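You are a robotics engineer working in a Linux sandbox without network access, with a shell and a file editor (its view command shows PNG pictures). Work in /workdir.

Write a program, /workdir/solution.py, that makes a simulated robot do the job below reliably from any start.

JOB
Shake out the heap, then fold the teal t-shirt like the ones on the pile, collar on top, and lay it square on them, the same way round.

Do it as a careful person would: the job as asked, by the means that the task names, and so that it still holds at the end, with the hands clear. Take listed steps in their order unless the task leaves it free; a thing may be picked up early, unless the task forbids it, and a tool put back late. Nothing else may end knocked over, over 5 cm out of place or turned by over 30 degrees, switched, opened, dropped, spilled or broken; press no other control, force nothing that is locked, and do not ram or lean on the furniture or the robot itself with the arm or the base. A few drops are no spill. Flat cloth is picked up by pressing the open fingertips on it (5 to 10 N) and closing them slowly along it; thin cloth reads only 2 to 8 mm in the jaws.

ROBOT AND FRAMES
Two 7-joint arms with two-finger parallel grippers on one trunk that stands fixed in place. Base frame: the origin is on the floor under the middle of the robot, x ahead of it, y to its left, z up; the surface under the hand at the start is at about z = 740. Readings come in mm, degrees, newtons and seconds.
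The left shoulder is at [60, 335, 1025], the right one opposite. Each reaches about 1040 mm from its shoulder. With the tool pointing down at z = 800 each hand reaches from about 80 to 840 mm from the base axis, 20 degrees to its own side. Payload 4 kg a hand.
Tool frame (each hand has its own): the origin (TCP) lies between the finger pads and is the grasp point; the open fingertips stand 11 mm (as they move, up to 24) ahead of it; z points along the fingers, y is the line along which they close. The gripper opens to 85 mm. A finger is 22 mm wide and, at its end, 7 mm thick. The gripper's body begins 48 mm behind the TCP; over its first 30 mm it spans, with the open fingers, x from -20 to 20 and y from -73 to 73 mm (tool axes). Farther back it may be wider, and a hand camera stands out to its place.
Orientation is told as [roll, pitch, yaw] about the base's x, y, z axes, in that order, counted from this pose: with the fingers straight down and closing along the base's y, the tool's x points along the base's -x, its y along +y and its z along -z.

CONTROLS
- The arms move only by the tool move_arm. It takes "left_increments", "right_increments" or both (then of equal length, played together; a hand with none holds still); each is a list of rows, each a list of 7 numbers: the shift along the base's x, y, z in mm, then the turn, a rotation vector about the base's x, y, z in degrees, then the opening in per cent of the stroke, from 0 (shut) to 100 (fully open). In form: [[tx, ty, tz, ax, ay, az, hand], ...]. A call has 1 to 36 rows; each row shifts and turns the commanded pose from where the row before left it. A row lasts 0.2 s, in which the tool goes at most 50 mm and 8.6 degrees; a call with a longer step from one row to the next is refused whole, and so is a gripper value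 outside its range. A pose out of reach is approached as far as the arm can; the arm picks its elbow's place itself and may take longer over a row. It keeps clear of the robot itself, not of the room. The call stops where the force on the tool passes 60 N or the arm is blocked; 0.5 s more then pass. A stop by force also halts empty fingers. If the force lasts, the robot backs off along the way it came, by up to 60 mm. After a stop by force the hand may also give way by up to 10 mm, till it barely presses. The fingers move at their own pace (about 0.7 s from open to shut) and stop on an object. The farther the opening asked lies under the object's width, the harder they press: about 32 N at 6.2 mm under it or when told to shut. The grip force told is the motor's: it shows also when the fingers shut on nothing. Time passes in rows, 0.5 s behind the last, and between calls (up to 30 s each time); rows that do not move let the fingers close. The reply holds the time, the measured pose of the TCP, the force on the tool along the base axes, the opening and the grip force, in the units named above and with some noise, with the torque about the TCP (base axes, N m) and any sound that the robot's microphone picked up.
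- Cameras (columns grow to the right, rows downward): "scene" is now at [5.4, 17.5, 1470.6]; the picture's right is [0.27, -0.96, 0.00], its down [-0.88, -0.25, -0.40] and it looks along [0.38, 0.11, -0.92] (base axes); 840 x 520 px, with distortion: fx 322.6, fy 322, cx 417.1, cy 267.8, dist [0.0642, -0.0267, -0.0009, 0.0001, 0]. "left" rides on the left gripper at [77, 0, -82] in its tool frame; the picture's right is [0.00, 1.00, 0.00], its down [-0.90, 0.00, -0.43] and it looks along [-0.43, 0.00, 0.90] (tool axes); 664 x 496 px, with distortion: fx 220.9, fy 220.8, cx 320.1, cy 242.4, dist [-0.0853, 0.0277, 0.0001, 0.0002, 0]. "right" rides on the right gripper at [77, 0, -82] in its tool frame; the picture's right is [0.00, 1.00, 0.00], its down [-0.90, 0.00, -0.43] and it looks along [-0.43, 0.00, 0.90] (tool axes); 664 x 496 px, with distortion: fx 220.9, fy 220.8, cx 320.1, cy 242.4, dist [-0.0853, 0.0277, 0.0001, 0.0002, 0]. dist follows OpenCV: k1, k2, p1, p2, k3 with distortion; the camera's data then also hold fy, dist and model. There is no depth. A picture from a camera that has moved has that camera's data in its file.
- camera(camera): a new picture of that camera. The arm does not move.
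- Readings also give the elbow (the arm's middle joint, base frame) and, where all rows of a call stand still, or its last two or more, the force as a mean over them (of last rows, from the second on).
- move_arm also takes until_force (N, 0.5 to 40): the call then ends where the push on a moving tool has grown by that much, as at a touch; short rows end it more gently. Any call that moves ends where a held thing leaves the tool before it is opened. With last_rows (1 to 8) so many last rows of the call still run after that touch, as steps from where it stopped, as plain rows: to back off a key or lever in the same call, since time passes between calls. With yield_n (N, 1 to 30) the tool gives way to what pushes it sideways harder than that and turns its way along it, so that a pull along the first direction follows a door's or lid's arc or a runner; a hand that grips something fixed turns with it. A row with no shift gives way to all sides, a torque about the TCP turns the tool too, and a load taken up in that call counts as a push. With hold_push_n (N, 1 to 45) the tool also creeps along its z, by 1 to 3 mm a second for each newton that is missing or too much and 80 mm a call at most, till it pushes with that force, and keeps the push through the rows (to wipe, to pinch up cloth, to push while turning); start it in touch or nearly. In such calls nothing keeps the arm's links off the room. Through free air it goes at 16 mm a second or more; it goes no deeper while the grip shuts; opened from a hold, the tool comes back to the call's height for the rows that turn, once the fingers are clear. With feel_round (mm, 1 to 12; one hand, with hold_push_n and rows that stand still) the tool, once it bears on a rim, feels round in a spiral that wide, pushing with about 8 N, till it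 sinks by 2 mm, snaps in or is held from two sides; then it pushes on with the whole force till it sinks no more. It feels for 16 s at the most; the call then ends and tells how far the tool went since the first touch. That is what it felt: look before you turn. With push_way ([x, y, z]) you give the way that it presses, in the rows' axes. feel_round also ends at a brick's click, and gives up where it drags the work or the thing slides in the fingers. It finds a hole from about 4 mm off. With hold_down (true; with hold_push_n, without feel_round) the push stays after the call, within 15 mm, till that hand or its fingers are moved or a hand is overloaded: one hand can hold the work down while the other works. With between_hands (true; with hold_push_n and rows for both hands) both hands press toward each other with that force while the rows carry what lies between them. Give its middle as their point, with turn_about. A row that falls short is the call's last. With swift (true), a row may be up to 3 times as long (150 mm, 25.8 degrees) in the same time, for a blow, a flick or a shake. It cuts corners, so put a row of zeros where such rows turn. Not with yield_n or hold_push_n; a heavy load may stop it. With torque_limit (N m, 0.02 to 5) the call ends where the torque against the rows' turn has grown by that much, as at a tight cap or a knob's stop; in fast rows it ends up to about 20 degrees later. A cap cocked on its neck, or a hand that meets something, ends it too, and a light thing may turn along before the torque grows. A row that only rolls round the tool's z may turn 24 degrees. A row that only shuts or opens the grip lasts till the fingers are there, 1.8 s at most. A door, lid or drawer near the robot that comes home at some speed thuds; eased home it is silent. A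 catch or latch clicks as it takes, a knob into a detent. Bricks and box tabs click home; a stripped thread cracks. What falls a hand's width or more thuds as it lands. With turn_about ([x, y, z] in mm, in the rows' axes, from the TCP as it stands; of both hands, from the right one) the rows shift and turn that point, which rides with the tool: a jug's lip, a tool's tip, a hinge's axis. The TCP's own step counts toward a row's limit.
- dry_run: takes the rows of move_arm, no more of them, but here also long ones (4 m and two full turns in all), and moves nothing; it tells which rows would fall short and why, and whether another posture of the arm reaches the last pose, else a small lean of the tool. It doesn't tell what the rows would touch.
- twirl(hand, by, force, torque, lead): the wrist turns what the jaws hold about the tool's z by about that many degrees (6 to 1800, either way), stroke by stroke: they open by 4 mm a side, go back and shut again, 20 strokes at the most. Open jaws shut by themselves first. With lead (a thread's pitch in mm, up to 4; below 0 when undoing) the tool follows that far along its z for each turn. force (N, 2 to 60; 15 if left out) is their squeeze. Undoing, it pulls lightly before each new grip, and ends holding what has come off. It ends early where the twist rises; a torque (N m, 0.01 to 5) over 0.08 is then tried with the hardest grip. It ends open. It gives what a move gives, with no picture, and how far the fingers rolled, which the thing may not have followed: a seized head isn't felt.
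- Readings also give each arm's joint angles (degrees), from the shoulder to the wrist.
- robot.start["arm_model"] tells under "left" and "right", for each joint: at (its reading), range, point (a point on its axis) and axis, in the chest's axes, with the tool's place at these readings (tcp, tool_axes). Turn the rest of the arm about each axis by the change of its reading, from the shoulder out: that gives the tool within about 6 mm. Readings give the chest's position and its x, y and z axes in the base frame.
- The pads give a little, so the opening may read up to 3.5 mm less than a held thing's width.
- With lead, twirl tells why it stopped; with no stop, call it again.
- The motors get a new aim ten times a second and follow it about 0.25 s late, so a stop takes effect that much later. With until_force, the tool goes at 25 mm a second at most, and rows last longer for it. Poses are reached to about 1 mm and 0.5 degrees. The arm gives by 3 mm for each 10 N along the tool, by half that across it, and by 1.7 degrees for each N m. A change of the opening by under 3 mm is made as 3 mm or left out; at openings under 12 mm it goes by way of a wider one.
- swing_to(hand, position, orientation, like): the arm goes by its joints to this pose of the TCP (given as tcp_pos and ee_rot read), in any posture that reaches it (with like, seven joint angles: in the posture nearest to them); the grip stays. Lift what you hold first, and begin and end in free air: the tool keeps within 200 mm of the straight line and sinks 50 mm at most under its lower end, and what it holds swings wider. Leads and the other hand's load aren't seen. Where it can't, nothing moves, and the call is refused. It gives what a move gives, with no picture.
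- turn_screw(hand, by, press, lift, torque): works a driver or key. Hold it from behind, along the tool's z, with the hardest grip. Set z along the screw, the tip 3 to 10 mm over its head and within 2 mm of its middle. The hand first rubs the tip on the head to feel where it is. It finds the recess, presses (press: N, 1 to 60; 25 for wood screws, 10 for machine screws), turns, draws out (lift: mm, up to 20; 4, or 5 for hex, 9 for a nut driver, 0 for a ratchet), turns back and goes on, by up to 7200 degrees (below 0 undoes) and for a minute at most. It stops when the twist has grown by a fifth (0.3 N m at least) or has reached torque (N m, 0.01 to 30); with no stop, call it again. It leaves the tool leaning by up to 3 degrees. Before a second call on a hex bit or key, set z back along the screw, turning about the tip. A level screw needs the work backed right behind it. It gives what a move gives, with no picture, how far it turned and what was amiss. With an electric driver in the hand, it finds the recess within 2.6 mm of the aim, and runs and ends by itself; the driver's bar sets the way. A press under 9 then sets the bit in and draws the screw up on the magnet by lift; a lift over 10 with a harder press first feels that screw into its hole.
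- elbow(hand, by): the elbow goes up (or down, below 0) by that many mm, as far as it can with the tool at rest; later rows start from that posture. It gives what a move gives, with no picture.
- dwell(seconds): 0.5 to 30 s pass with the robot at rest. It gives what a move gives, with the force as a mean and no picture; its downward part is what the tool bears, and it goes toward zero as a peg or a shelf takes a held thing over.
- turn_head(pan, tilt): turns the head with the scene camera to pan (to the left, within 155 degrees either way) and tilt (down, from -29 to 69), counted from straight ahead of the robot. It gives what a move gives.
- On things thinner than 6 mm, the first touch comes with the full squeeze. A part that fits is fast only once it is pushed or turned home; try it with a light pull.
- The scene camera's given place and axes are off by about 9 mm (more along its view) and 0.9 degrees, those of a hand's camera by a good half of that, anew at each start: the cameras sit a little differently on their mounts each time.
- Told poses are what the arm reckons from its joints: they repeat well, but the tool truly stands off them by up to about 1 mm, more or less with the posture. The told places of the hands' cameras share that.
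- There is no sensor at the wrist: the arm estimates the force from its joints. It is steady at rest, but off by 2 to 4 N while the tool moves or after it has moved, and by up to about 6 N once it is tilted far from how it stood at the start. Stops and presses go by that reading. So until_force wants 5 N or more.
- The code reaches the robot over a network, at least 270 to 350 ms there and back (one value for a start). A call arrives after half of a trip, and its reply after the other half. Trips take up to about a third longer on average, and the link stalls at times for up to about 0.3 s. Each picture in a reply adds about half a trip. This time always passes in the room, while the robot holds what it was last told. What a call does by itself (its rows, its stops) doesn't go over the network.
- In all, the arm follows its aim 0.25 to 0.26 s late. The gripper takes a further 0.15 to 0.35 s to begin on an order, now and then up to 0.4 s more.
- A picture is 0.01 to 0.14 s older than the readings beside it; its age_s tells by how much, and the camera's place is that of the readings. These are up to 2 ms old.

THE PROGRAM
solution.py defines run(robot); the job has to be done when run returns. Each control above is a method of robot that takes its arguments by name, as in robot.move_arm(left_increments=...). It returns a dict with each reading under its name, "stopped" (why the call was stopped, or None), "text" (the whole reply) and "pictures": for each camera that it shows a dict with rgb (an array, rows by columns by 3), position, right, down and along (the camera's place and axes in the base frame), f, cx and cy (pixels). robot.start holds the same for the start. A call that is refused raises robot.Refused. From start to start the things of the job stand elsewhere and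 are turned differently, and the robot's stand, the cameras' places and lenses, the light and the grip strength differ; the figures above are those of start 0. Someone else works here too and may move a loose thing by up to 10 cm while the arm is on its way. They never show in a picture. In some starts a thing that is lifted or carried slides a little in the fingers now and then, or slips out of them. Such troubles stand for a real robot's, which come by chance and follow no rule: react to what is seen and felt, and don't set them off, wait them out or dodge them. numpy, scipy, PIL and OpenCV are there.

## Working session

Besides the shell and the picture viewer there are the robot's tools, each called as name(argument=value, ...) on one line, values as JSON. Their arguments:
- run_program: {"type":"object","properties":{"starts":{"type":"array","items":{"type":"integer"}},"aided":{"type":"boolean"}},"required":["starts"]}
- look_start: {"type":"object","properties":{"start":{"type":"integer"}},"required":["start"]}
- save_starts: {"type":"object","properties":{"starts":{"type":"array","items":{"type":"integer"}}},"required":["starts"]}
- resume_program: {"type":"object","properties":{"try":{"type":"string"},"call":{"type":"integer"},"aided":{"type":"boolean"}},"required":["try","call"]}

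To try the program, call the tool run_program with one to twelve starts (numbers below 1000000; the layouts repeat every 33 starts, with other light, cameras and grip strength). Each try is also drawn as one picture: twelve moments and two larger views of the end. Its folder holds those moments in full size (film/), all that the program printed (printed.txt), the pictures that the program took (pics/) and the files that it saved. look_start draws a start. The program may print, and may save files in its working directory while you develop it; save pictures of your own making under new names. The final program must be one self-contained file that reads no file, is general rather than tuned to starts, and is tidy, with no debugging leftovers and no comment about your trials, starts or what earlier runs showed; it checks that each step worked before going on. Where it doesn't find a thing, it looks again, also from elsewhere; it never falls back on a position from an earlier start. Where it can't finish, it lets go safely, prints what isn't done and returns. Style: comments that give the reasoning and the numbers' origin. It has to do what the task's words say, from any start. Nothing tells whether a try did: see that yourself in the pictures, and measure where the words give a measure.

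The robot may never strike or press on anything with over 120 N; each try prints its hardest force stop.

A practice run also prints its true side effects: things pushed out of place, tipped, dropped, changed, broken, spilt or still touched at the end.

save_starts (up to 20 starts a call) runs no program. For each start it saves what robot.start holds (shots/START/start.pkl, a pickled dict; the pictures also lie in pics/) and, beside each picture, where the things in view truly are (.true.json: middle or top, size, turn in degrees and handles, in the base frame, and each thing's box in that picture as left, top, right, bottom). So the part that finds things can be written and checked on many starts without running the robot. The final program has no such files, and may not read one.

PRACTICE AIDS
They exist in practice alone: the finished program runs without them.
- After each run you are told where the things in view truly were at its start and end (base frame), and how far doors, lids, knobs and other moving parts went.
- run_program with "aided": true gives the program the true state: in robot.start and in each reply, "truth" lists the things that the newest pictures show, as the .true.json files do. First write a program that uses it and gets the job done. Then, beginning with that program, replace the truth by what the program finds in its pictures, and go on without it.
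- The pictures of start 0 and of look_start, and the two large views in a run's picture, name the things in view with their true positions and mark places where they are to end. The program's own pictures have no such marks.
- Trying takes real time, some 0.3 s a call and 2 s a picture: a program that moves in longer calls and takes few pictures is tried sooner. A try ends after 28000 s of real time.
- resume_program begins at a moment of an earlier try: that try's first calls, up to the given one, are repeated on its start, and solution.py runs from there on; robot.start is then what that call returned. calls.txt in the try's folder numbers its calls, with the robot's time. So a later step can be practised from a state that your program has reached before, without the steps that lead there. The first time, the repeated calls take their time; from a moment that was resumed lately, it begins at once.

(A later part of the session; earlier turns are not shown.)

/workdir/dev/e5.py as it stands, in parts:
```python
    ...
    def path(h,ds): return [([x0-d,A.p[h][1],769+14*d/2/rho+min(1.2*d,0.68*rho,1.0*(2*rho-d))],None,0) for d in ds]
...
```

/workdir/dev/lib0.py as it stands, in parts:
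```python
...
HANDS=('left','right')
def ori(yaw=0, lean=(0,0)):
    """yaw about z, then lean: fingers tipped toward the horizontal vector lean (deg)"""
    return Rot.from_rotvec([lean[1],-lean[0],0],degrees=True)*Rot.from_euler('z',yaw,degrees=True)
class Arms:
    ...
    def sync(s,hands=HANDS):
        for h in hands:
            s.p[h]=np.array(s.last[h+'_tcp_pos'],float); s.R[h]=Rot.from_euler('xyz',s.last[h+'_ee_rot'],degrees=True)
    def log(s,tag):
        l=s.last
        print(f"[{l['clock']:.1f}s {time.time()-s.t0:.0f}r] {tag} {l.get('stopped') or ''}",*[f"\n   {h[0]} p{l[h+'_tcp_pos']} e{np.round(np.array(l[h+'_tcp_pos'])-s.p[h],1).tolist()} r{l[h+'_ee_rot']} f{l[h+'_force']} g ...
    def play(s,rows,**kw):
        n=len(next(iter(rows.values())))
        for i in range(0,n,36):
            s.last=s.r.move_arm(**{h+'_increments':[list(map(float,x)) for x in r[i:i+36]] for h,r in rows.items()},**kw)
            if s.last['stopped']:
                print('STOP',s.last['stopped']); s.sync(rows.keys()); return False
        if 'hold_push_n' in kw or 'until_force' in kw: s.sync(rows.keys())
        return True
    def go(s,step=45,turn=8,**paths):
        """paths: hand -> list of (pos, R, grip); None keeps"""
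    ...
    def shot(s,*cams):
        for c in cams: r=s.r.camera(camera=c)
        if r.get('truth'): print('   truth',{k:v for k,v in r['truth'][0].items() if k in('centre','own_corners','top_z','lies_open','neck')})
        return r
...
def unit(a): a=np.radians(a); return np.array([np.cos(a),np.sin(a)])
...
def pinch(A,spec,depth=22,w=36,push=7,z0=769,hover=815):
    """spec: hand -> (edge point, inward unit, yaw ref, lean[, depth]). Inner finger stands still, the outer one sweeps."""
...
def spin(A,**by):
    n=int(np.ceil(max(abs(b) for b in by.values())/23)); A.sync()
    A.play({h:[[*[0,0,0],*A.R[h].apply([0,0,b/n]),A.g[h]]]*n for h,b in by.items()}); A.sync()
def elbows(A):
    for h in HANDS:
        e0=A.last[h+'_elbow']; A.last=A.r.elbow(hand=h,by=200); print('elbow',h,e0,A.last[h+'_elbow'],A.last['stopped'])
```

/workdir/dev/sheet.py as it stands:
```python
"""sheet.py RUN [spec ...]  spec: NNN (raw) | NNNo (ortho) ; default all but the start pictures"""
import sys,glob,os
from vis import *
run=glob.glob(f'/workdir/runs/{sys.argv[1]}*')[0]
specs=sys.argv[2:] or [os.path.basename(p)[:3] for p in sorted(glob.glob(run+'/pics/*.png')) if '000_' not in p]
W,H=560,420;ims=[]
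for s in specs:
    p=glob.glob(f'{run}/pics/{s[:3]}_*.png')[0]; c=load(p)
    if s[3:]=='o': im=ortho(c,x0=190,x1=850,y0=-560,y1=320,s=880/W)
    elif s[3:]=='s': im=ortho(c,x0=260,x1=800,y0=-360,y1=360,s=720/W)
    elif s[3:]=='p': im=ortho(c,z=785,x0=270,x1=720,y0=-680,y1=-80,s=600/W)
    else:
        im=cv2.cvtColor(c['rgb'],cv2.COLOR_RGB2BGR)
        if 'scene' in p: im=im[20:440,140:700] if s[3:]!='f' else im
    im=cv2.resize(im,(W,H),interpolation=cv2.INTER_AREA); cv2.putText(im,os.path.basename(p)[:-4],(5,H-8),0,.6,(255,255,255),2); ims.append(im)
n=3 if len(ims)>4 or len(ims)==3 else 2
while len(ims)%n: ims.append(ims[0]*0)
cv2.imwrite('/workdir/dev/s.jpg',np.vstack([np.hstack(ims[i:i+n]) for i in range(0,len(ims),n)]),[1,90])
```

View /workdir/dev/s.jpg

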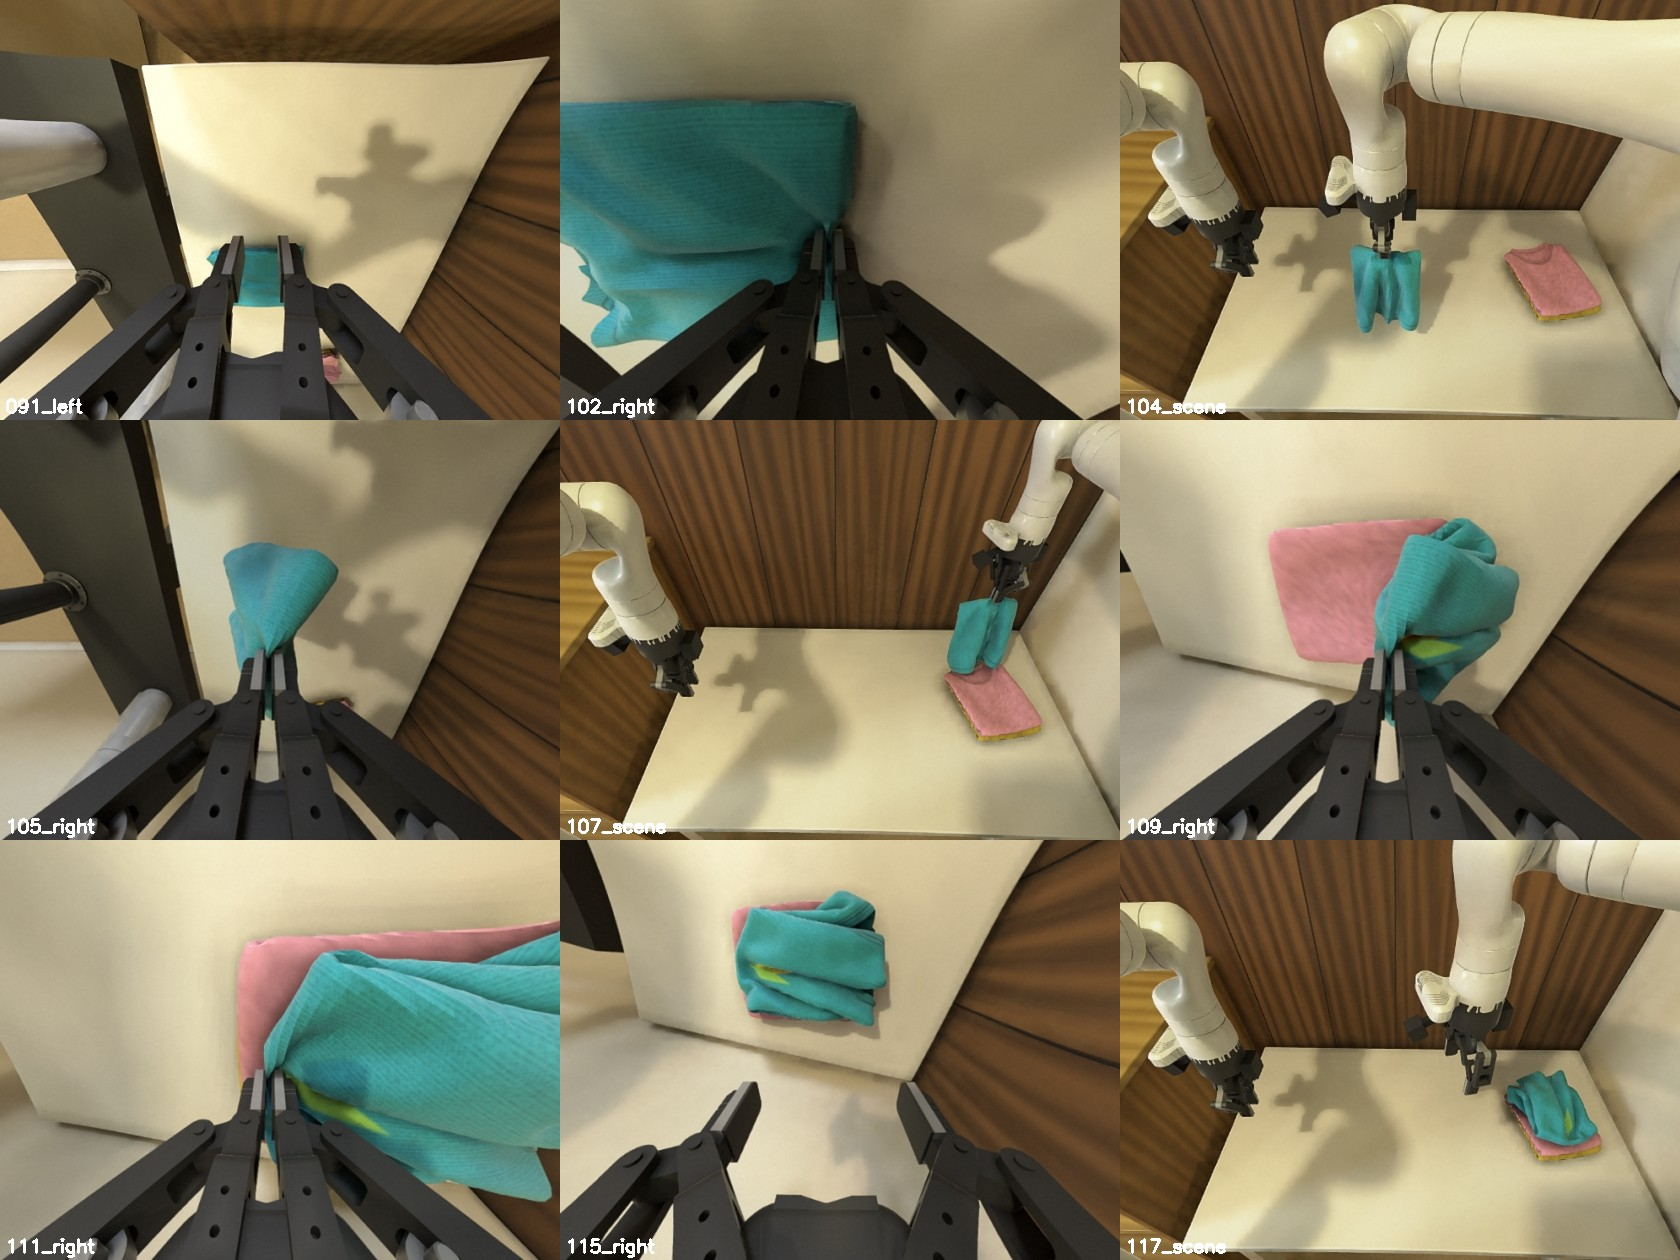

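```bash
cd /workdir/dev; cat > e7.py <<'E'
def run(robot):
    A=Arms(robot); A.g={h:42 for h in HANDS}
    spin(A,right=180); elbows(A); A.log('elbows')
    yc=29; S={'left':1,'right':-1}; L={'left':(0,-24),'right':(0,0)}
    A.go(**{h:[([300,yc+S[h]*70,880],ori(-90,L[h]),None)] for h in HANDS}); A.log('pre')
    if not pinch(A,{h:((264,yc+S[h]*62),(1,0),-90,L[h]) for h in HANDS},depth=42,w=58,z0=774): return
    A.shot('right','left')
    a=14; u=unit(a); C=np.array([537,-399.]); A.sync()
    off={h:A.p[h][1]-yc for h in HANDS}; dz={h:A.p[h][2]-A.p['right'][2] for h in HANDS}
    def pose(c,z,a=0,fw=0,g=0): return {h:([*(np.array(c)+unit(a+90)*off[h]),z+dz[h]],Rot.from_euler('z',a,degrees=True)*Rot.from_euler('y',-fw*(h=='left'),degrees=True)*ori(-90,L[h]),g) for h in HANDS}
    def seq(*ws,**kw): return A.go(**{h:[w[h] for w in ws] for h in HANDS},**kw)
    seq(pose((315,yc),810),pose((440,yc),950),pose((480,yc),1040),step=30); A.log('hang'); A.shot('scene','right')
    def at(s,z,fw=0,g=0): return pose(C+u*s,z,a,fw,g)
    seq(at(-115,1040,10),at(-115,1005,10),step=35); A.log('over'); A.shot('scene','right')
    seq(at(-95,975,12),at(-15,915,18),step=20); A.log('half'); A.shot('right')
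    seq(at(60,845,22),at(88,820,24),step=20); A.log('down'); A.shot('right')
    seq(at(88,820,24,35),at(88,820,24,35),at(108,825,28,35),at(108,900,28,35),step=15); A.log('released')
    A.go(left=[([450,100,1000],ori(-90),100)],right=[([*(C+u*20-[0,30]),1020],None,100)]); A.shot('right')
    A.go(left=[([400,300,1000],ori(-90),100)],right=[([400,-100,1100],None,100)]); A.shot('scene')
E
cat lib0.py e7.py > ../solution.py
```

```text
(no output)
```

resume_program(try="009_start0", call=67, aided=true)

```text
start 0: the program ran to its end; ended at 179 s after 26 calls; force stops 0; side effects: none; picture: runs/011_start0/film.png
truly, at the start (base frame, mm): teal t-shirt middle [502.0, 25.0, 742.0], its own corners (two of the hem, then the upper outer ends) [[279.0, 202.0, 742.0], [263.0, -131.0, 742.0], [605.0, -233.0, 743.0], [629.0, 271.0, 743.0]], the middle of its top edge [705.0, 15.0, 742.0], 100% lying open; folded pink t-shirt middle [537.0, -399.0, 771.0], turned -76.0 degrees; folded yellow t-shirt middle [539.0, -401.0, 750.0], turned -78.0 degrees
truly, at the end (base frame, mm): teal t-shirt middle [540.0, -410.0, 799.0], its own corners (two of the hem, then the upper outer ends) [[652.0, -354.0, 800.0], [647.0, -396.0, 800.0], [524.0, -355.0, 809.0], [559.0, -452.0, 799.0]], the middle of its top edge [606.0, -439.0, 804.0], 25% lying open; potato middle [400.0, 720.0, 1076.0], turned 8.0 degrees
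, 83, 45]
   truth {'centre': [486.0, 8.0, 911.0], 'top_z': 1038.0, 'own_corners': [[447.0, 64.0, 1018.0], [472.0, 3.0, 1021.0], [425.0, 39.0, 900.0], [498.0, -26.0, 932.0]], 'lies_open': 0.12, 'neck': [468.0, -29.0, 981.0]}
[159.2s 124r] over  
   l p[411.2, -360.9, 1002.9] e[1.9, 1.4, -3.2] r[10.4, -23.1, -79.9] f[0.4, 1.0, -0.5] gap5.1 gf4.8 j[51, 59, -55, 37, -124, -74, -4] 
   r p[442.3, -486.9, 1002.8] e[2.0, -0.3, -2.2] r[0.3, 0.0, -76.2] f[0.7, 0.5, -0.2] gap4.8 gf31.8 j[-35, 18, -17, 95, 5, 68, 121]
   truth {'centre': [436.0, -446.0, 875.0], 'top_z': 1003.0, 'own_corners': [[388.0, -398.0, 980.0], [423.0, -454.0, 986.0], [372.0, -435.0, 862.0], [456.0, -475.0, 895.0]], 'lies_open': 0.12, 'neck': [429.0, -487.0, 946.0]}
[162.4s 148r] half  
   l p[508.9, -337.0, 913.0] e[2.5, 1.1, -3.1] r[19.0, -22.6, -82.9] f[0.0, 0.6, 1.1] gap5.1 gf4.9 j[45, 64, -50, 45, -116, -62, -5] 
   r p[539.7, -461.6, 912.1] e[2.4, 0.8, -2.9] r[0.1, 0.0, -76.2] f[-0.2, 0.1, -2.0] gap4.8 gf32.0 j[-25, 34, -16, 88, 10, 60, 111]
   truth {'centre': [477.0, -436.0, 821.0], 'top_z': 913.0, 'own_corners': [[485.0, -362.0, 890.0], [521.0, -429.0, 898.0], [430.0, -406.0, 817.0], [499.0, -473.0, 821.0]], 'lies_open': 0.18, 'neck': [511.0, -471.0, 868.0]}
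[166.0s 178r] down  
   l p[607.9, -312.7, 817.6] e[1.6, 0.5, -3.5] r[25.7, -21.8, -85.6] f[0.6, 0.9, 1.5] gap5.1 gf4.4 j[41, 74, -46, 42, -110, -51, -1] 
   r p[639.4, -437.4, 818.7] e[2.1, 0.1, -1.3] r[0.1, 0.0, -76.1] f[-1.2, -0.3, 3.7] gap4.8 gf31.4 j[-17, 51, -13, 72, 12, 59, 106]
   truth {'centre': [542.0, -410.0, 800.0], 'top_z': 848.0, 'own_corners': [[598.0, -328.0, 811.0], [627.0, -404.0, 807.0], [526.0, -355.0, 810.0], [562.0, -451.0, 798.0]], 'lies_open': 0.22, 'neck': [609.0, -440.0, 805.0]}
[171.4s 204r] released  
   l p[628.2, -306.8, 898.0] e[2.5, 1.5, -3.1] r[29.8, -20.7, -87.2] f[0.5, 1.5, 0.8] gap30.3 gf0.1 j[42, 70, -47, 37, -111, -58, 5] 
   r p[658.7, -432.8, 897.1] e[2.0, -0.2, -2.9] r[0.1, 0.0, -76.2] f[1.0, 1.7, -1.9] gap29.6 gf0.1 j[-16, 48, -14, 61, 11, 72, 107]
   truth {'centre': [540.0, -410.0, 799.0], 'top_z': 846.0, 'own_corners': [[652.0, -354.0, 800.0], [647.0, -396.0, 800.0], [524.0, -355.0, 809.0], [559.0, -452.0, 799.0]], 'lies_open': 0.25, 'neck': [606.0, -439.0, 804.0]}
   truth {'centre': [540.0, -410.0, 799.0], 'top_z': 846.0, 'own_corners': [[652.0, -354.0, 800.0], [647.0, -396.0, 800.0], [524.0, -355.0, 809.0], [559.0, -452.0, 799.0]], 'lies_open': 0.25, 'neck': [606.0, -439.0, 804.0]}
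```

```bash
cd /workdir; d=$(ls -d runs/* | tail -1); tail -1 $d/calls.txt; sed -n 6,24p $d/printed.txt; cd dev; python3 sheet.py $(basename $d)
```

```text
93 178.7 s camera
[139.4s 6r] pre  
   l p[300.8, 98.7, 880.1] e[0.8, -0.3, 0.1] r[-0.3, -23.8, -89.9] f[0.1, 0.9, 0.4] gap35.7 gf0.0 j[49, 15, 30, 136, -56, 37, -62] 
   r p[300.3, -42.4, 880.8] e[0.3, -1.4, 0.8] r[-0.2, 0.2, -90.2] f[-0.3, 1.1, -0.3] gap36.0 gf0.1 j[31, 24, -25, 114, 13, 45, 26]
[141.7s 11r] above  
   l p[275.8, 100.4, 776.2] e[-1.2, 0.5, -0.4] r[0.2, -24.1, -90.3] f[0.2, -0.2, 1.3] gap58.5 gf0.0 j[20, 34, -7, 145, -120, 20, 4] 
   r p[277.7, -33.4, 773.8] e[0.7, -0.4, -0.2] r[-0.2, 0.2, -90.2] f[-0.2, 1.0, 0.1] gap58.1 gf0.3 j[41, 36, -16, 121, 22, 26, 15]
[143.3s 20r] pressed  
   l p[276.4, 98.2, 772.6] e[0.0, 0.0, 0.0] r[0.2, -24.1, -90.3] f[0.7, -0.3, 1.7] gap58.5 gf0.3 j[22, 35, -6, 145, -121, 21, 5] 
   r p[277.6, -32.9, 766.7] e[0.0, 0.0, 0.0] r[0.2, 0.2, -90.4] f[0.6, 0.5, 5.8] gap58.8 gf1.6 j[43, 37, -15, 121, 23, 24, 14]
[145.0s 30r] pressed  
   l p[276.4, 96.4, 769.2] e[0.0, 0.0, 0.0] r[0.3, -24.1, -90.3] f[-0.6, 1.4, 4.0] gap58.8 gf0.5 j[21, 36, -7, 145, -125, 21, 9] 
   r p[278.3, -32.9, 766.3] e[0.0, 0.0, 0.0] r[0.3, 0.3, -90.4] f[1.3, 0.1, 6.4] gap58.8 gf1.7 j[43, 37, -15, 121, 23, 24, 14]
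[146.6s 40r] pressed  
   l p[276.8, 95.8, 768.2] e[0.0, 0.0, 0.0] r[0.5, -24.1, -90.3] f[-0.4, 2.1, 6.2] gap58.8 gf1.2 j[21, 36, -7, 145, -126, 21, 10] 
   r p[278.2, -32.8, 766.1] e[0.0, 0.0, 0.0] r[0.4, -0.2, -90.1] f[1.5, 0.0, 6.9] gap58.8 gf2.5 j[43, 37, -15, 121, 23, 24, 14]
[149.4s 62r] shut  
   l p[302.6, 95.5, 772.5] e[0.0, 0.0, 0.0] r[0.4, -24.6, -90.4] f[-2.4, 0.0, 10.6] gap5.4 gf6.0 j[13, 37, -14, 141, -115, 15, 2] 
   r p[303.4, -32.6, 771.4] e[0.0, 0.0, 0.0] r[-0.1, 0.1, -89.8] f[-1.9, 1.4, 8.0] gap6.5 gf14.0 j[38, 38, -17, 118, 22, 28, 18]
   truth {'centre': [382.0, 27.0, 752.0], 'top_z': 775.0, 'own_corners': [[275.0, 51.0, 756.0], [291.0, 0.0, 757.0], [358.0, 87.0, 756.0], [362.0, -19.0, 756.0]], 'lies_open': 0.23, 'neck': [281.0, 22.0, 750.0]}
```

View /workdir/dev/s.jpg

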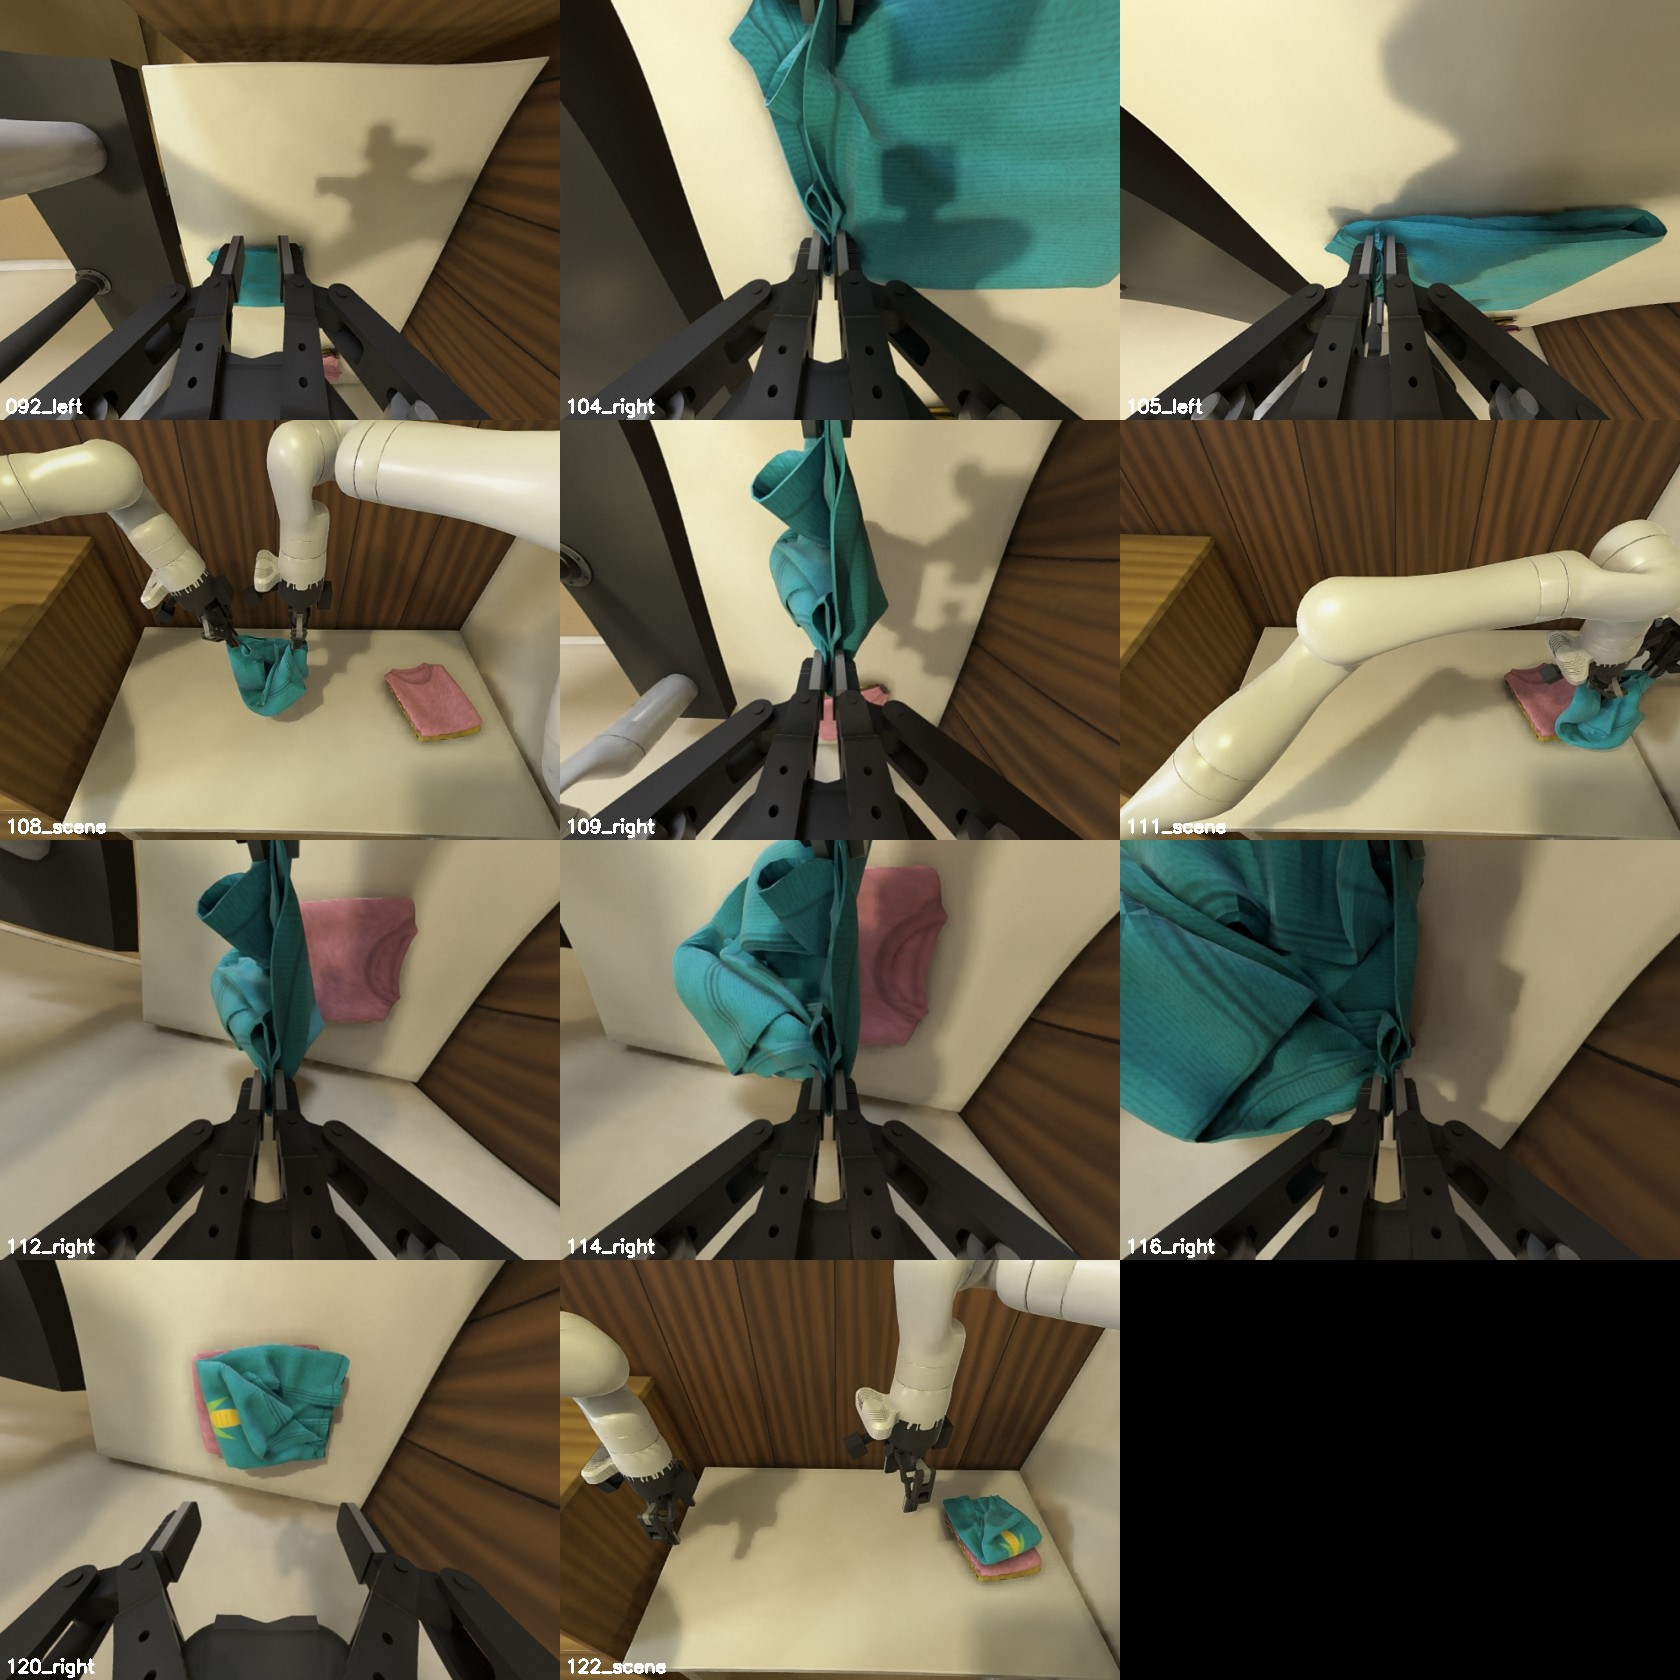

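```bash
cd /workdir/dev; cat > e8.py <<'E'
def run(robot):
    A=Arms(robot); A.g={h:42 for h in HANDS}
    spin(A,right=180); elbows(A); A.log('elbows')
    yc=29; S={'left':1,'right':-1}; L={'left':(4,-3),'right':(4,3)}
    A.go(**{h:[([300,yc+S[h]*75,880],ori(-90,L[h]),None)] for h in HANDS}); A.log('pre')
    if not pinch(A,{h:((268,yc+S[h]*67),(1,0),-90,L[h]) for h in HANDS},depth=38,w=56,z0=770,push=8): return
    A.shot('right','left')
    a=14; u=unit(a); C=np.array([537,-399.]); A.sync()
    off={h:A.p[h][1]-yc for h in HANDS}
    def pose(c,z,a=0,fw=0,sd=0,g=0):
        o={}
        for h in HANDS:
            R=ori(a-90,(fw,-3-sd)) if h=='left' else ori(a-90,(0,0))
            o[h]=(np.array([*(np.array(c)+unit(a+90)*off[h]),z-20])+R.apply([0,0,20]),R,g)
        return o
    def seq(*ws,**kw): return A.go(**{h:[w[h] for w in ws] for h in HANDS},**kw)
    seq(pose((315,yc),800),pose((350,yc),845,sd=4),step=30); A.log('lift'); A.shot('scene','right','left')
    seq(pose((440,yc),950,sd=10),pose((480,yc),1040,sd=10),step=30); A.log('hang'); A.shot('scene','right')
    def at(s,z,fw=0,sd=0,g=0): return pose(C+u*s,z,a,fw,sd,g)
    seq(at(-120,1040,5,20),at(-120,1005,5,20),step=35); A.log('over'); A.shot('scene')
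    seq(at(-100,975,6,20),at(-15,915,10,22),step=20); A.log('half'); A.shot('right')
    seq(at(55,850,14,24),at(80,822,15,25),step=20); A.log('down'); A.shot('right')
    seq(at(80,822,15,25,35),at(80,822,15,25,35),at(100,827,19,25,35),at(100,900,19,25,35),step=15); A.log('released')
    A.go(left=[([450,100,1000],ori(-90),100)],right=[([*(C+u*20-[0,30]),1020],None,100)]); A.shot('right')
    A.go(left=[([400,300,1000],ori(-90),100)],right=[([400,-100,1100],None,100)]); A.shot('scene')
E
cat lib0.py e8.py > ../solution.py
```

```text
(no output)
```

resume_program(try="009_start0", call=67, aided=true)

```text
start 0: the program ran to its end; ended at 176 s after 28 calls; force stops 0; side effects: none; picture: runs/012_start0/film.png
truly, at the start (base frame, mm): teal t-shirt middle [502.0, 25.0, 742.0], its own corners (two of the hem, then the upper outer ends) [[279.0, 202.0, 742.0], [263.0, -131.0, 742.0], [605.0, -233.0, 743.0], [629.0, 271.0, 743.0]], the middle of its top edge [705.0, 15.0, 742.0], 100% lying open; folded pink t-shirt middle [537.0, -399.0, 771.0], turned -76.0 degrees; folded yellow t-shirt middle [539.0, -401.0, 750.0], turned -78.0 degrees
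truly, at the end (base frame, mm): teal t-shirt middle [528.0, -418.0, 800.0], its own corners (two of the hem, then the upper outer ends) [[627.0, -349.0, 807.0], [636.0, -396.0, 797.0], [511.0, -359.0, 805.0], [551.0, -458.0, 798.0]], the middle of its top edge [597.0, -443.0, 810.0], 25% lying open; potato middle [400.0, 720.0, 1076.0], turned 8.0 degrees
'centre': [480.0, 7.0, 909.0], 'top_z': 1032.0, 'own_corners': [[452.0, 61.0, 1023.0], [470.0, 3.0, 1023.0], [416.0, 34.0, 903.0], [495.0, -28.0, 929.0]], 'lies_open': 0.12, 'neck': [463.0, -30.0, 977.0]}
[159.1s 119r] over  
   l p[400.5, -356.4, 1000.8] e[-2.2, -0.9, -2.5] r[-1.5, -22.9, -76.2] f[0.2, 1.5, 2.1] gap3.7 gf31.9 j[70, 55, 34, 36, -39, 74, -153] 
   r p[435.9, -494.0, 1001.1] e[-1.0, -0.6, -3.9] r[0.1, -1.1, -76.2] f[0.7, -0.1, -0.1] gap5.1 gf19.7 j[-37, 17, -18, 96, 6, 67, 121]
   truth {'centre': [426.0, -454.0, 874.0], 'top_z': 1000.0, 'own_corners': [[390.0, -405.0, 993.0], [415.0, -455.0, 987.0], [357.0, -453.0, 863.0], [451.0, -480.0, 894.0]], 'lies_open': 0.12, 'neck': [419.0, -492.0, 942.0]}
[162.0s 132r] half  
   l p[500.3, -330.7, 907.5] e[-2.6, -1.2, -5.3] r[3.2, -25.9, -76.9] f[-0.5, 0.2, 0.6] gap3.7 gf31.7 j[64, 59, 33, 45, -42, 59, -140] 
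   r p[538.0, -468.7, 910.0] e[-0.8, -0.7, -5.0] r[0.1, -1.1, -76.2] f[-0.1, -0.1, -0.9] gap5.1 gf20.0 j[-26, 34, -16, 88, 12, 59, 110]
   truth {'centre': [468.0, -440.0, 819.0], 'top_z': 915.0, 'own_corners': [[491.0, -375.0, 910.0], [524.0, -426.0, 898.0], [429.0, -392.0, 830.0], [494.0, -475.0, 822.0]], 'lies_open': 0.18, 'neck': [502.0, -476.0, 870.0]}
[164.9s 149r] down  
   l p[590.6, -305.9, 813.6] e[-2.9, -0.3, -5.4] r[8.0, -29.9, -78.5] f[-1.5, 0.9, 2.5] gap3.7 gf31.2 j[56, 67, 28, 47, -47, 44, -128] 
   r p[630.3, -445.3, 818.9] e[-0.6, -0.3, -3.1] r[0.0, -1.0, -76.2] f[-1.0, 1.2, 3.0] gap5.4 gf21.8 j[-18, 50, -14, 74, 14, 57, 105]
   truth {'centre': [528.0, -418.0, 801.0], 'top_z': 848.0, 'own_corners': [[579.0, -347.0, 821.0], [615.0, -406.0, 808.0], [512.0, -359.0, 808.0], [553.0, -457.0, 797.0]], 'lies_open': 0.22, 'neck': [597.0, -447.0, 816.0]}
[169.0s 170r] released  
   l p[609.1, -301.1, 891.4] e[-2.5, -0.2, -5.2] r[12.0, -30.5, -79.5] f[-0.2, 0.3, -0.2] gap29.6 gf0.0 j[57, 62, 32, 44, -43, 49, -132] 
   r p[649.6, -440.4, 895.7] e[-0.7, -0.2, -4.3] r[0.0, -1.0, -76.2] f[0.9, 0.4, -2.2] gap29.6 gf0.0 j[-17, 47, -15, 64, 13, 70, 106]
   truth {'centre': [528.0, -418.0, 800.0], 'top_z': 845.0, 'own_corners': [[627.0, -349.0, 807.0], [636.0, -396.0, 797.0], [511.0, -359.0, 805.0], [551.0, -458.0, 798.0]], 'lies_open': 0.25, 'neck': [597.0, -443.0, 810.0]}
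   truth {'centre': [528.0, -418.0, 800.0], 'top_z': 845.0, 'own_corners': [[627.0, -349.0, 807.0], [636.0, -396.0, 797.0], [511.0, -359.0, 805.0], [551.0, -458.0, 798.0]], 'lies_open': 0.25, 'neck': [597.0, -443.0, 810.0]}
```

```bash
cd /workdir; d=$(ls -d runs/* | tail -1); tail -1 $d/calls.txt; sed -n 9,22p $d/printed.txt; cd dev; python3 sheet.py $(basename $d) $(ls ../$d/pics | grep png | tail -12 | cut -c1-3)
```

```text
95 175.3 s camera
[140.9s 10r] above  
   l p[275.8, 96.6, 771.2] e[-0.7, -0.6, 0.3] r[4.4, -3.5, -90.3] f[-0.8, 2.7, 0.0] gap56.4 gf0.0 j[61, 32, 18, 136, -48, 12, -89] 
   r p[276.6, -40.0, 771.0] e[0.1, -0.8, 0.1] r[3.8, 3.3, -89.8] f[1.8, -0.4, 0.5] gap56.1 gf0.4 j[46, 34, -11, 127, 28, 16, 8]
[142.5s 19r] pressed  
   l p[277.4, 96.6, 764.8] e[0.0, 0.0, 0.0] r[4.7, -3.7, -90.3] f[-0.6, 4.5, 4.7] gap56.8 gf1.0 j[58, 32, 14, 137, -50, 9, -87] 
   r p[277.5, -39.4, 764.2] e[0.0, 0.0, 0.0] r[4.2, 3.5, -89.8] f[1.4, -3.0, 6.0] gap56.8 gf1.6 j[47, 35, -10, 127, 29, 14, 8]
[144.2s 30r] pressed  
   l p[277.9, 96.3, 763.9] e[0.0, 0.0, 0.0] r[4.8, -3.9, -90.3] f[1.0, 6.2, 7.6] gap57.1 gf2.3 j[58, 33, 13, 137, -51, 8, -87] 
   r p[278.7, -39.3, 763.6] e[0.0, 0.0, 0.0] r[4.4, 3.5, -89.8] f[1.6, -3.5, 7.2] gap57.1 gf2.2 j[48, 35, -9, 127, 29, 14, 7]
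[146.9s 50r] shut  
   l p[305.3, 95.7, 770.6] e[0.0, 0.0, 0.0] r[4.8, -4.0, -90.3] f[1.8, 3.9, 9.1] gap4.1 gf32.0 j[58, 33, 19, 133, -47, 13, -86] 
   r p[302.8, -38.4, 771.3] e[0.0, 0.0, 0.0] r[4.0, 3.9, -89.7] f[-1.8, -2.6, 10.7] gap6.1 gf22.6 j[41, 35, -13, 124, 28, 18, 12]
   truth {'centre': [385.0, 28.0, 752.0], 'top_z': 772.0, 'own_corners': [[285.0, 56.0, 756.0], [292.0, 2.0, 762.0], [363.0, 88.0, 756.0], [363.0, -17.0, 756.0]], 'lies_open': 0.22, 'neck': [285.0, 26.0, 752.0]}
[149.5s 68r] lift  
```

View /workdir/dev/s.jpg

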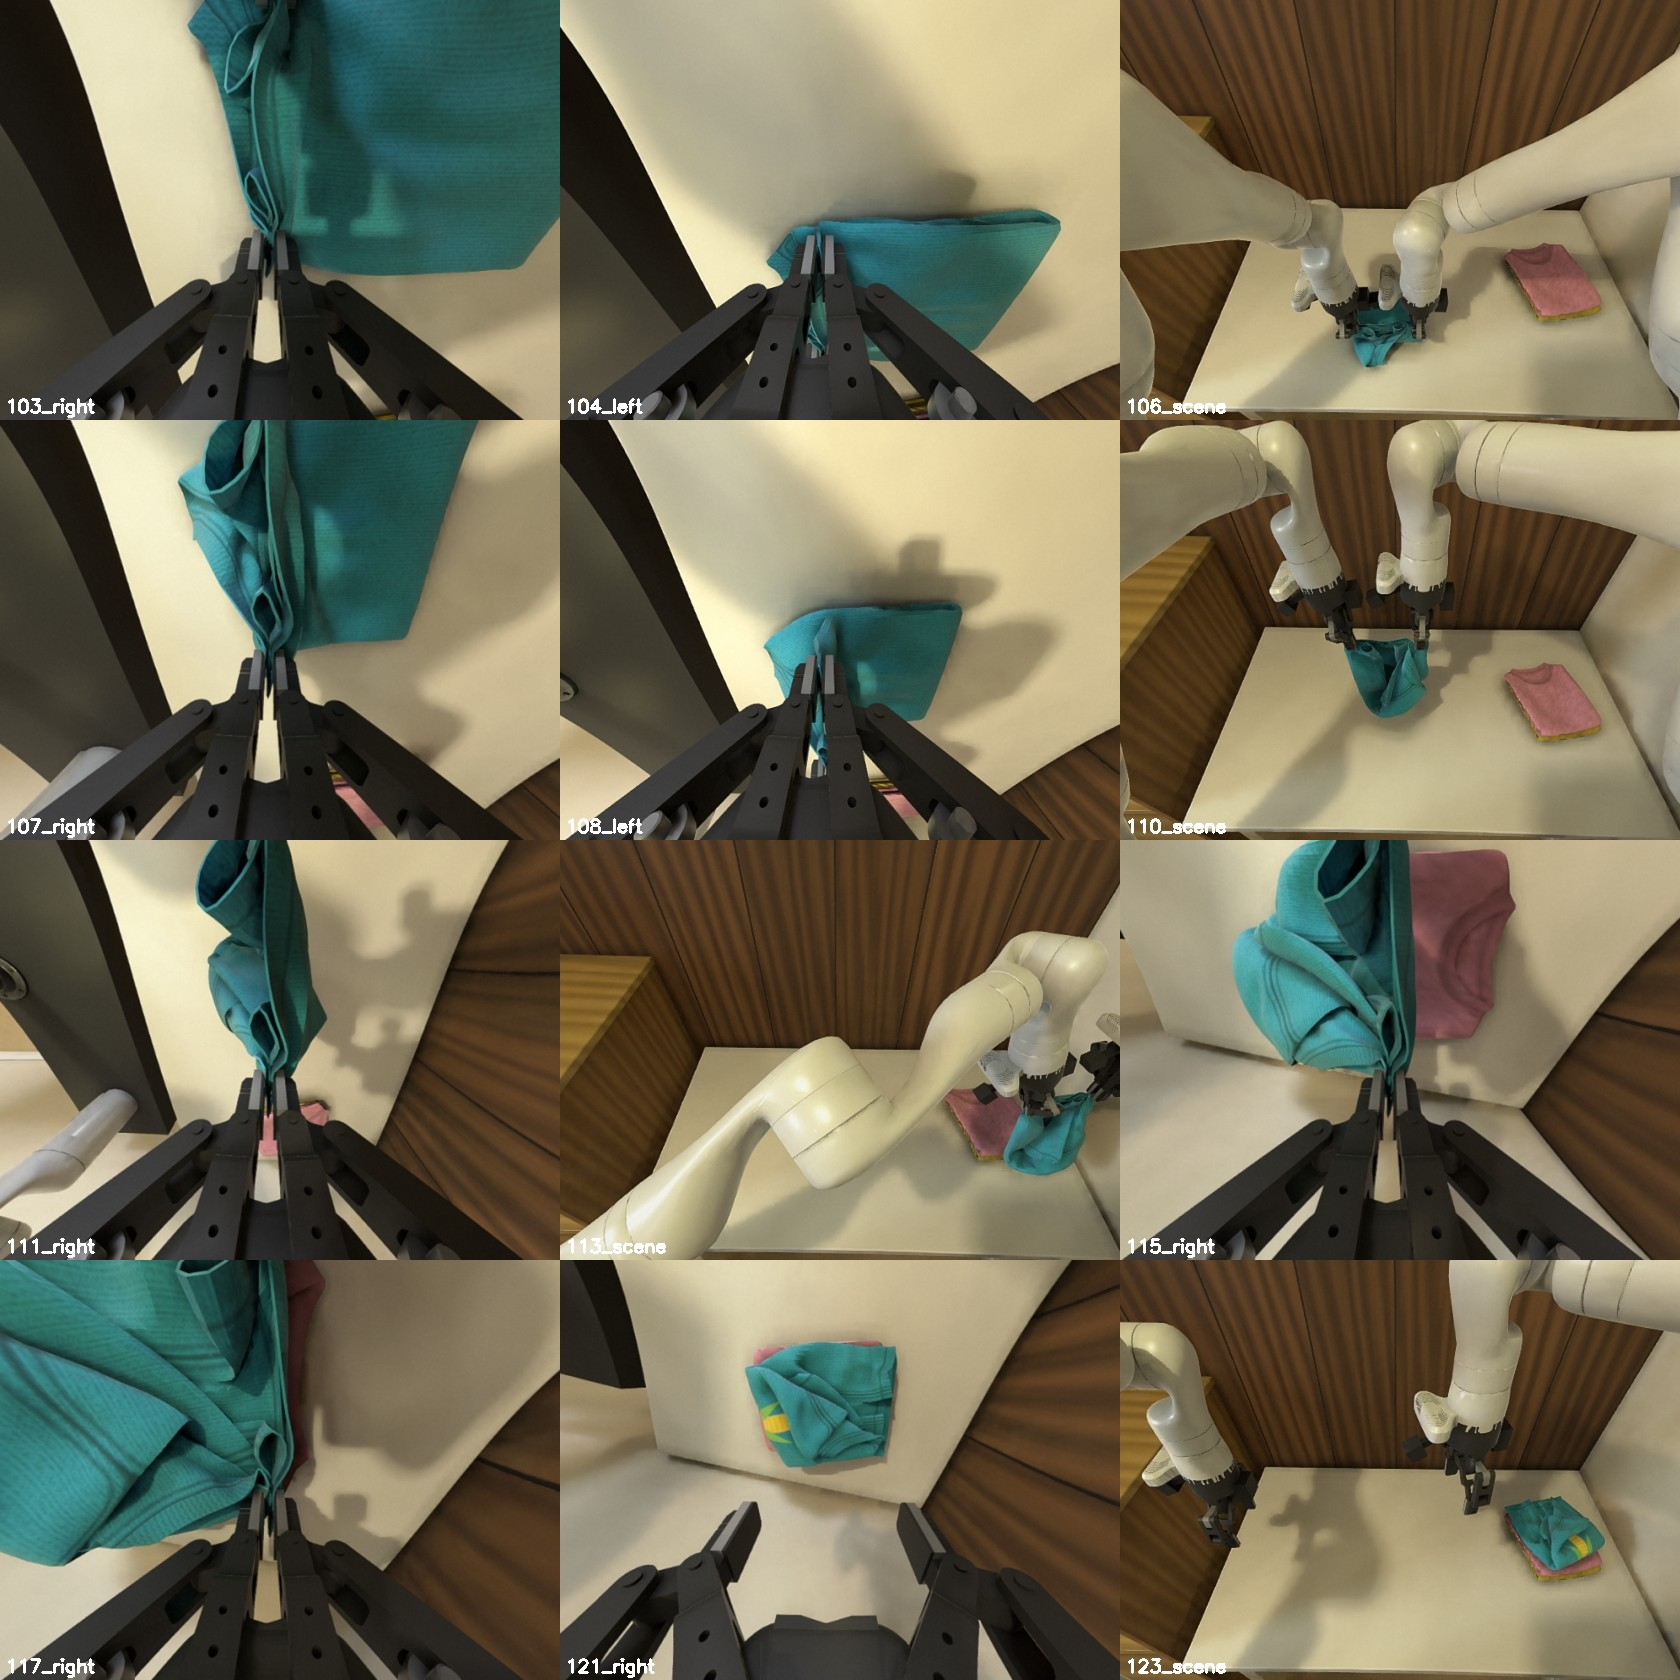

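```bash
cd /workdir/dev; cat > e9.py <<'E'
def run(robot):
    A=Arms(robot); A.g={h:42 for h in HANDS}
    h='left'; w=56; g0=w/.85
    spin(A,left=-180); A.last=robot.elbow(hand=h,by=200); A.sync()
    A.go(left=[([300,100,880],ori(90),g0),([278,96,800],ori(90,(4,0)),g0)]); A.shot(h)
    A.go(left=[([276.5,96,769],None,g0)])
    A.play({h:[[0,0,0,0,0,0,g0]]*6},hold_push_n=8); A.log('pressed'); A.shot(h)
    gaps=[56,44,34,25,15,3]
    for a,b in zip(gaps,gaps[1:]):
        A.play({h:[[(a-b)/2,0,0,0,0,0,b/.85 if b>3 else 0],[0,0,0,0,0,0,b/.85 if b>3 else 0]]},hold_push_n=8); print(b,A.last['left_tcp_pos'],A.last['left_force'],A.last['left_finger_gap'],A.last['left_grasp_force']); A.shot(h)
    A.g[h]=0; A.go(left=[(A.p[h]+[10,0,40],None,0)]); A.shot(h); A.log('up')
E
cat lib0.py e9.py > ../solution.py; cat > crop.py <<'E'
import sys,glob,os,cv2,numpy as np
run=glob.glob(f'/workdir/runs/{sys.argv[1]}*')[0]; n=int(sys.argv[2]); box=eval(sys.argv[3]) if len(sys.argv)>3 else (190,100,450,340)
ps=sorted(glob.glob(run+'/pics/*.png'))[-n:]
ims=[]
for p in ps:
    im=cv2.imread(p)[box[1]:box[3],box[0]:box[2]]; im=cv2.resize(im,(440,int(440*im.shape[0]/im.shape[1])),interpolation=cv2.INTER_CUBIC); im=(255*(im/255.)**.75).astype('u1')
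    cv2.putText(im,os.path.basename(p)[:-4],(5,18),0,.6,(255,255,255),2); ims.append(im)
while len(ims)%4: ims.append(ims[0]*0)
cv2.imwrite('/workdir/dev/s.jpg',np.vstack([np.hstack(ims[i:i+4]) for i in range(0,len(ims),4)]),[1,90])
E
```

```text
(no output)
```

resume_program(try="009_start0", call=67)

```text
start 0: the program ran to its end; ended at 153 s after 19 calls; force stops 0; side effects: kid tee is still touched; picture: runs/013_start0/film.png
truly, at the start (base frame, mm): teal t-shirt middle [502.0, 25.0, 742.0], its own corners (two of the hem, then the upper outer ends) [[279.0, 202.0, 742.0], [263.0, -131.0, 742.0], [605.0, -233.0, 743.0], [629.0, 271.0, 743.0]], the middle of its top edge [705.0, 15.0, 742.0], 100% lying open; folded pink t-shirt middle [537.0, -399.0, 771.0], turned -76.0 degrees; folded yellow t-shirt middle [539.0, -401.0, 750.0], turned -78.0 degrees
truly, at the end (base frame, mm): teal t-shirt middle [387.0, 32.0, 756.0], its own corners (two of the hem, then the upper outer ends) [[308.0, 53.0, 799.0], [291.0, 11.0, 782.0], [364.0, 92.0, 756.0], [363.0, -14.0, 755.0]], the middle of its top edge [299.0, 35.0, 789.0], 22% lying open; folded pink t-shirt middle [537.0, -399.0, 771.0], turned -76.0 degrees; folded yellow t-shirt middle [539.0, -401.0, 750.0], turned -78.0 degrees
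[141.0s 18r] pressed  
   l p[277.1, 95.7, 764.3] e[0.0, 0.0, 0.0] r[-4.5, 0.1, 89.8] f[0.8, 2.2, 6.7] gap57.1 gf2.0 j[39, 34, -15, 133, 48, 16, -7] 
   r p[397.8, -230.5, 993.6] e[-0.1, 0.0, 0.1] r[0.2, -0.2, 89.9] f[0.4, 0.9, -0.3] gap24.1 gf0.0 j[77, 24, 84, 108, -26, 72, -75]
44 [284.0, 95.6, 766.3] [1.7, 1.3, 11.0] 43.5 2.4
34 [288.5, 95.8, 768.0] [1.2, 1.1, 11.7] 34.7 2.0
25 [291.7, 95.7, 769.3] [-1.2, 0.6, 11.6] 25.2 1.2
15 [296.4, 95.7, 770.5] [-2.0, 0.6, 10.2] 15.0 5.2
3 [302.9, 94.5, 771.4] [0.2, -0.8, 9.3] 5.4 22.7
[152.8s 93r] up  
   l p[312.2, 96.0, 807.4] e[-0.7, 1.5, -4.0] r[-4.1, 0.2, 89.9] f[0.1, 1.0, 0.4] gap5.1 gf22.8 j[24, 31, -29, 126, 38, 28, 8] 
   r p[397.7, -230.5, 993.6] e[-0.2, 0.0, 0.1] r[0.2, -0.2, 89.9] f[0.5, 0.5, -0.2] gap24.1 gf0.0 j[77, 24, 84, 108, -26, 72, -75]
```

```bash
cd /workdir; d=$(ls -d runs/* | tail -1); cd dev; python3 crop.py $(basename $d) 8
```

```text
(no output)
```

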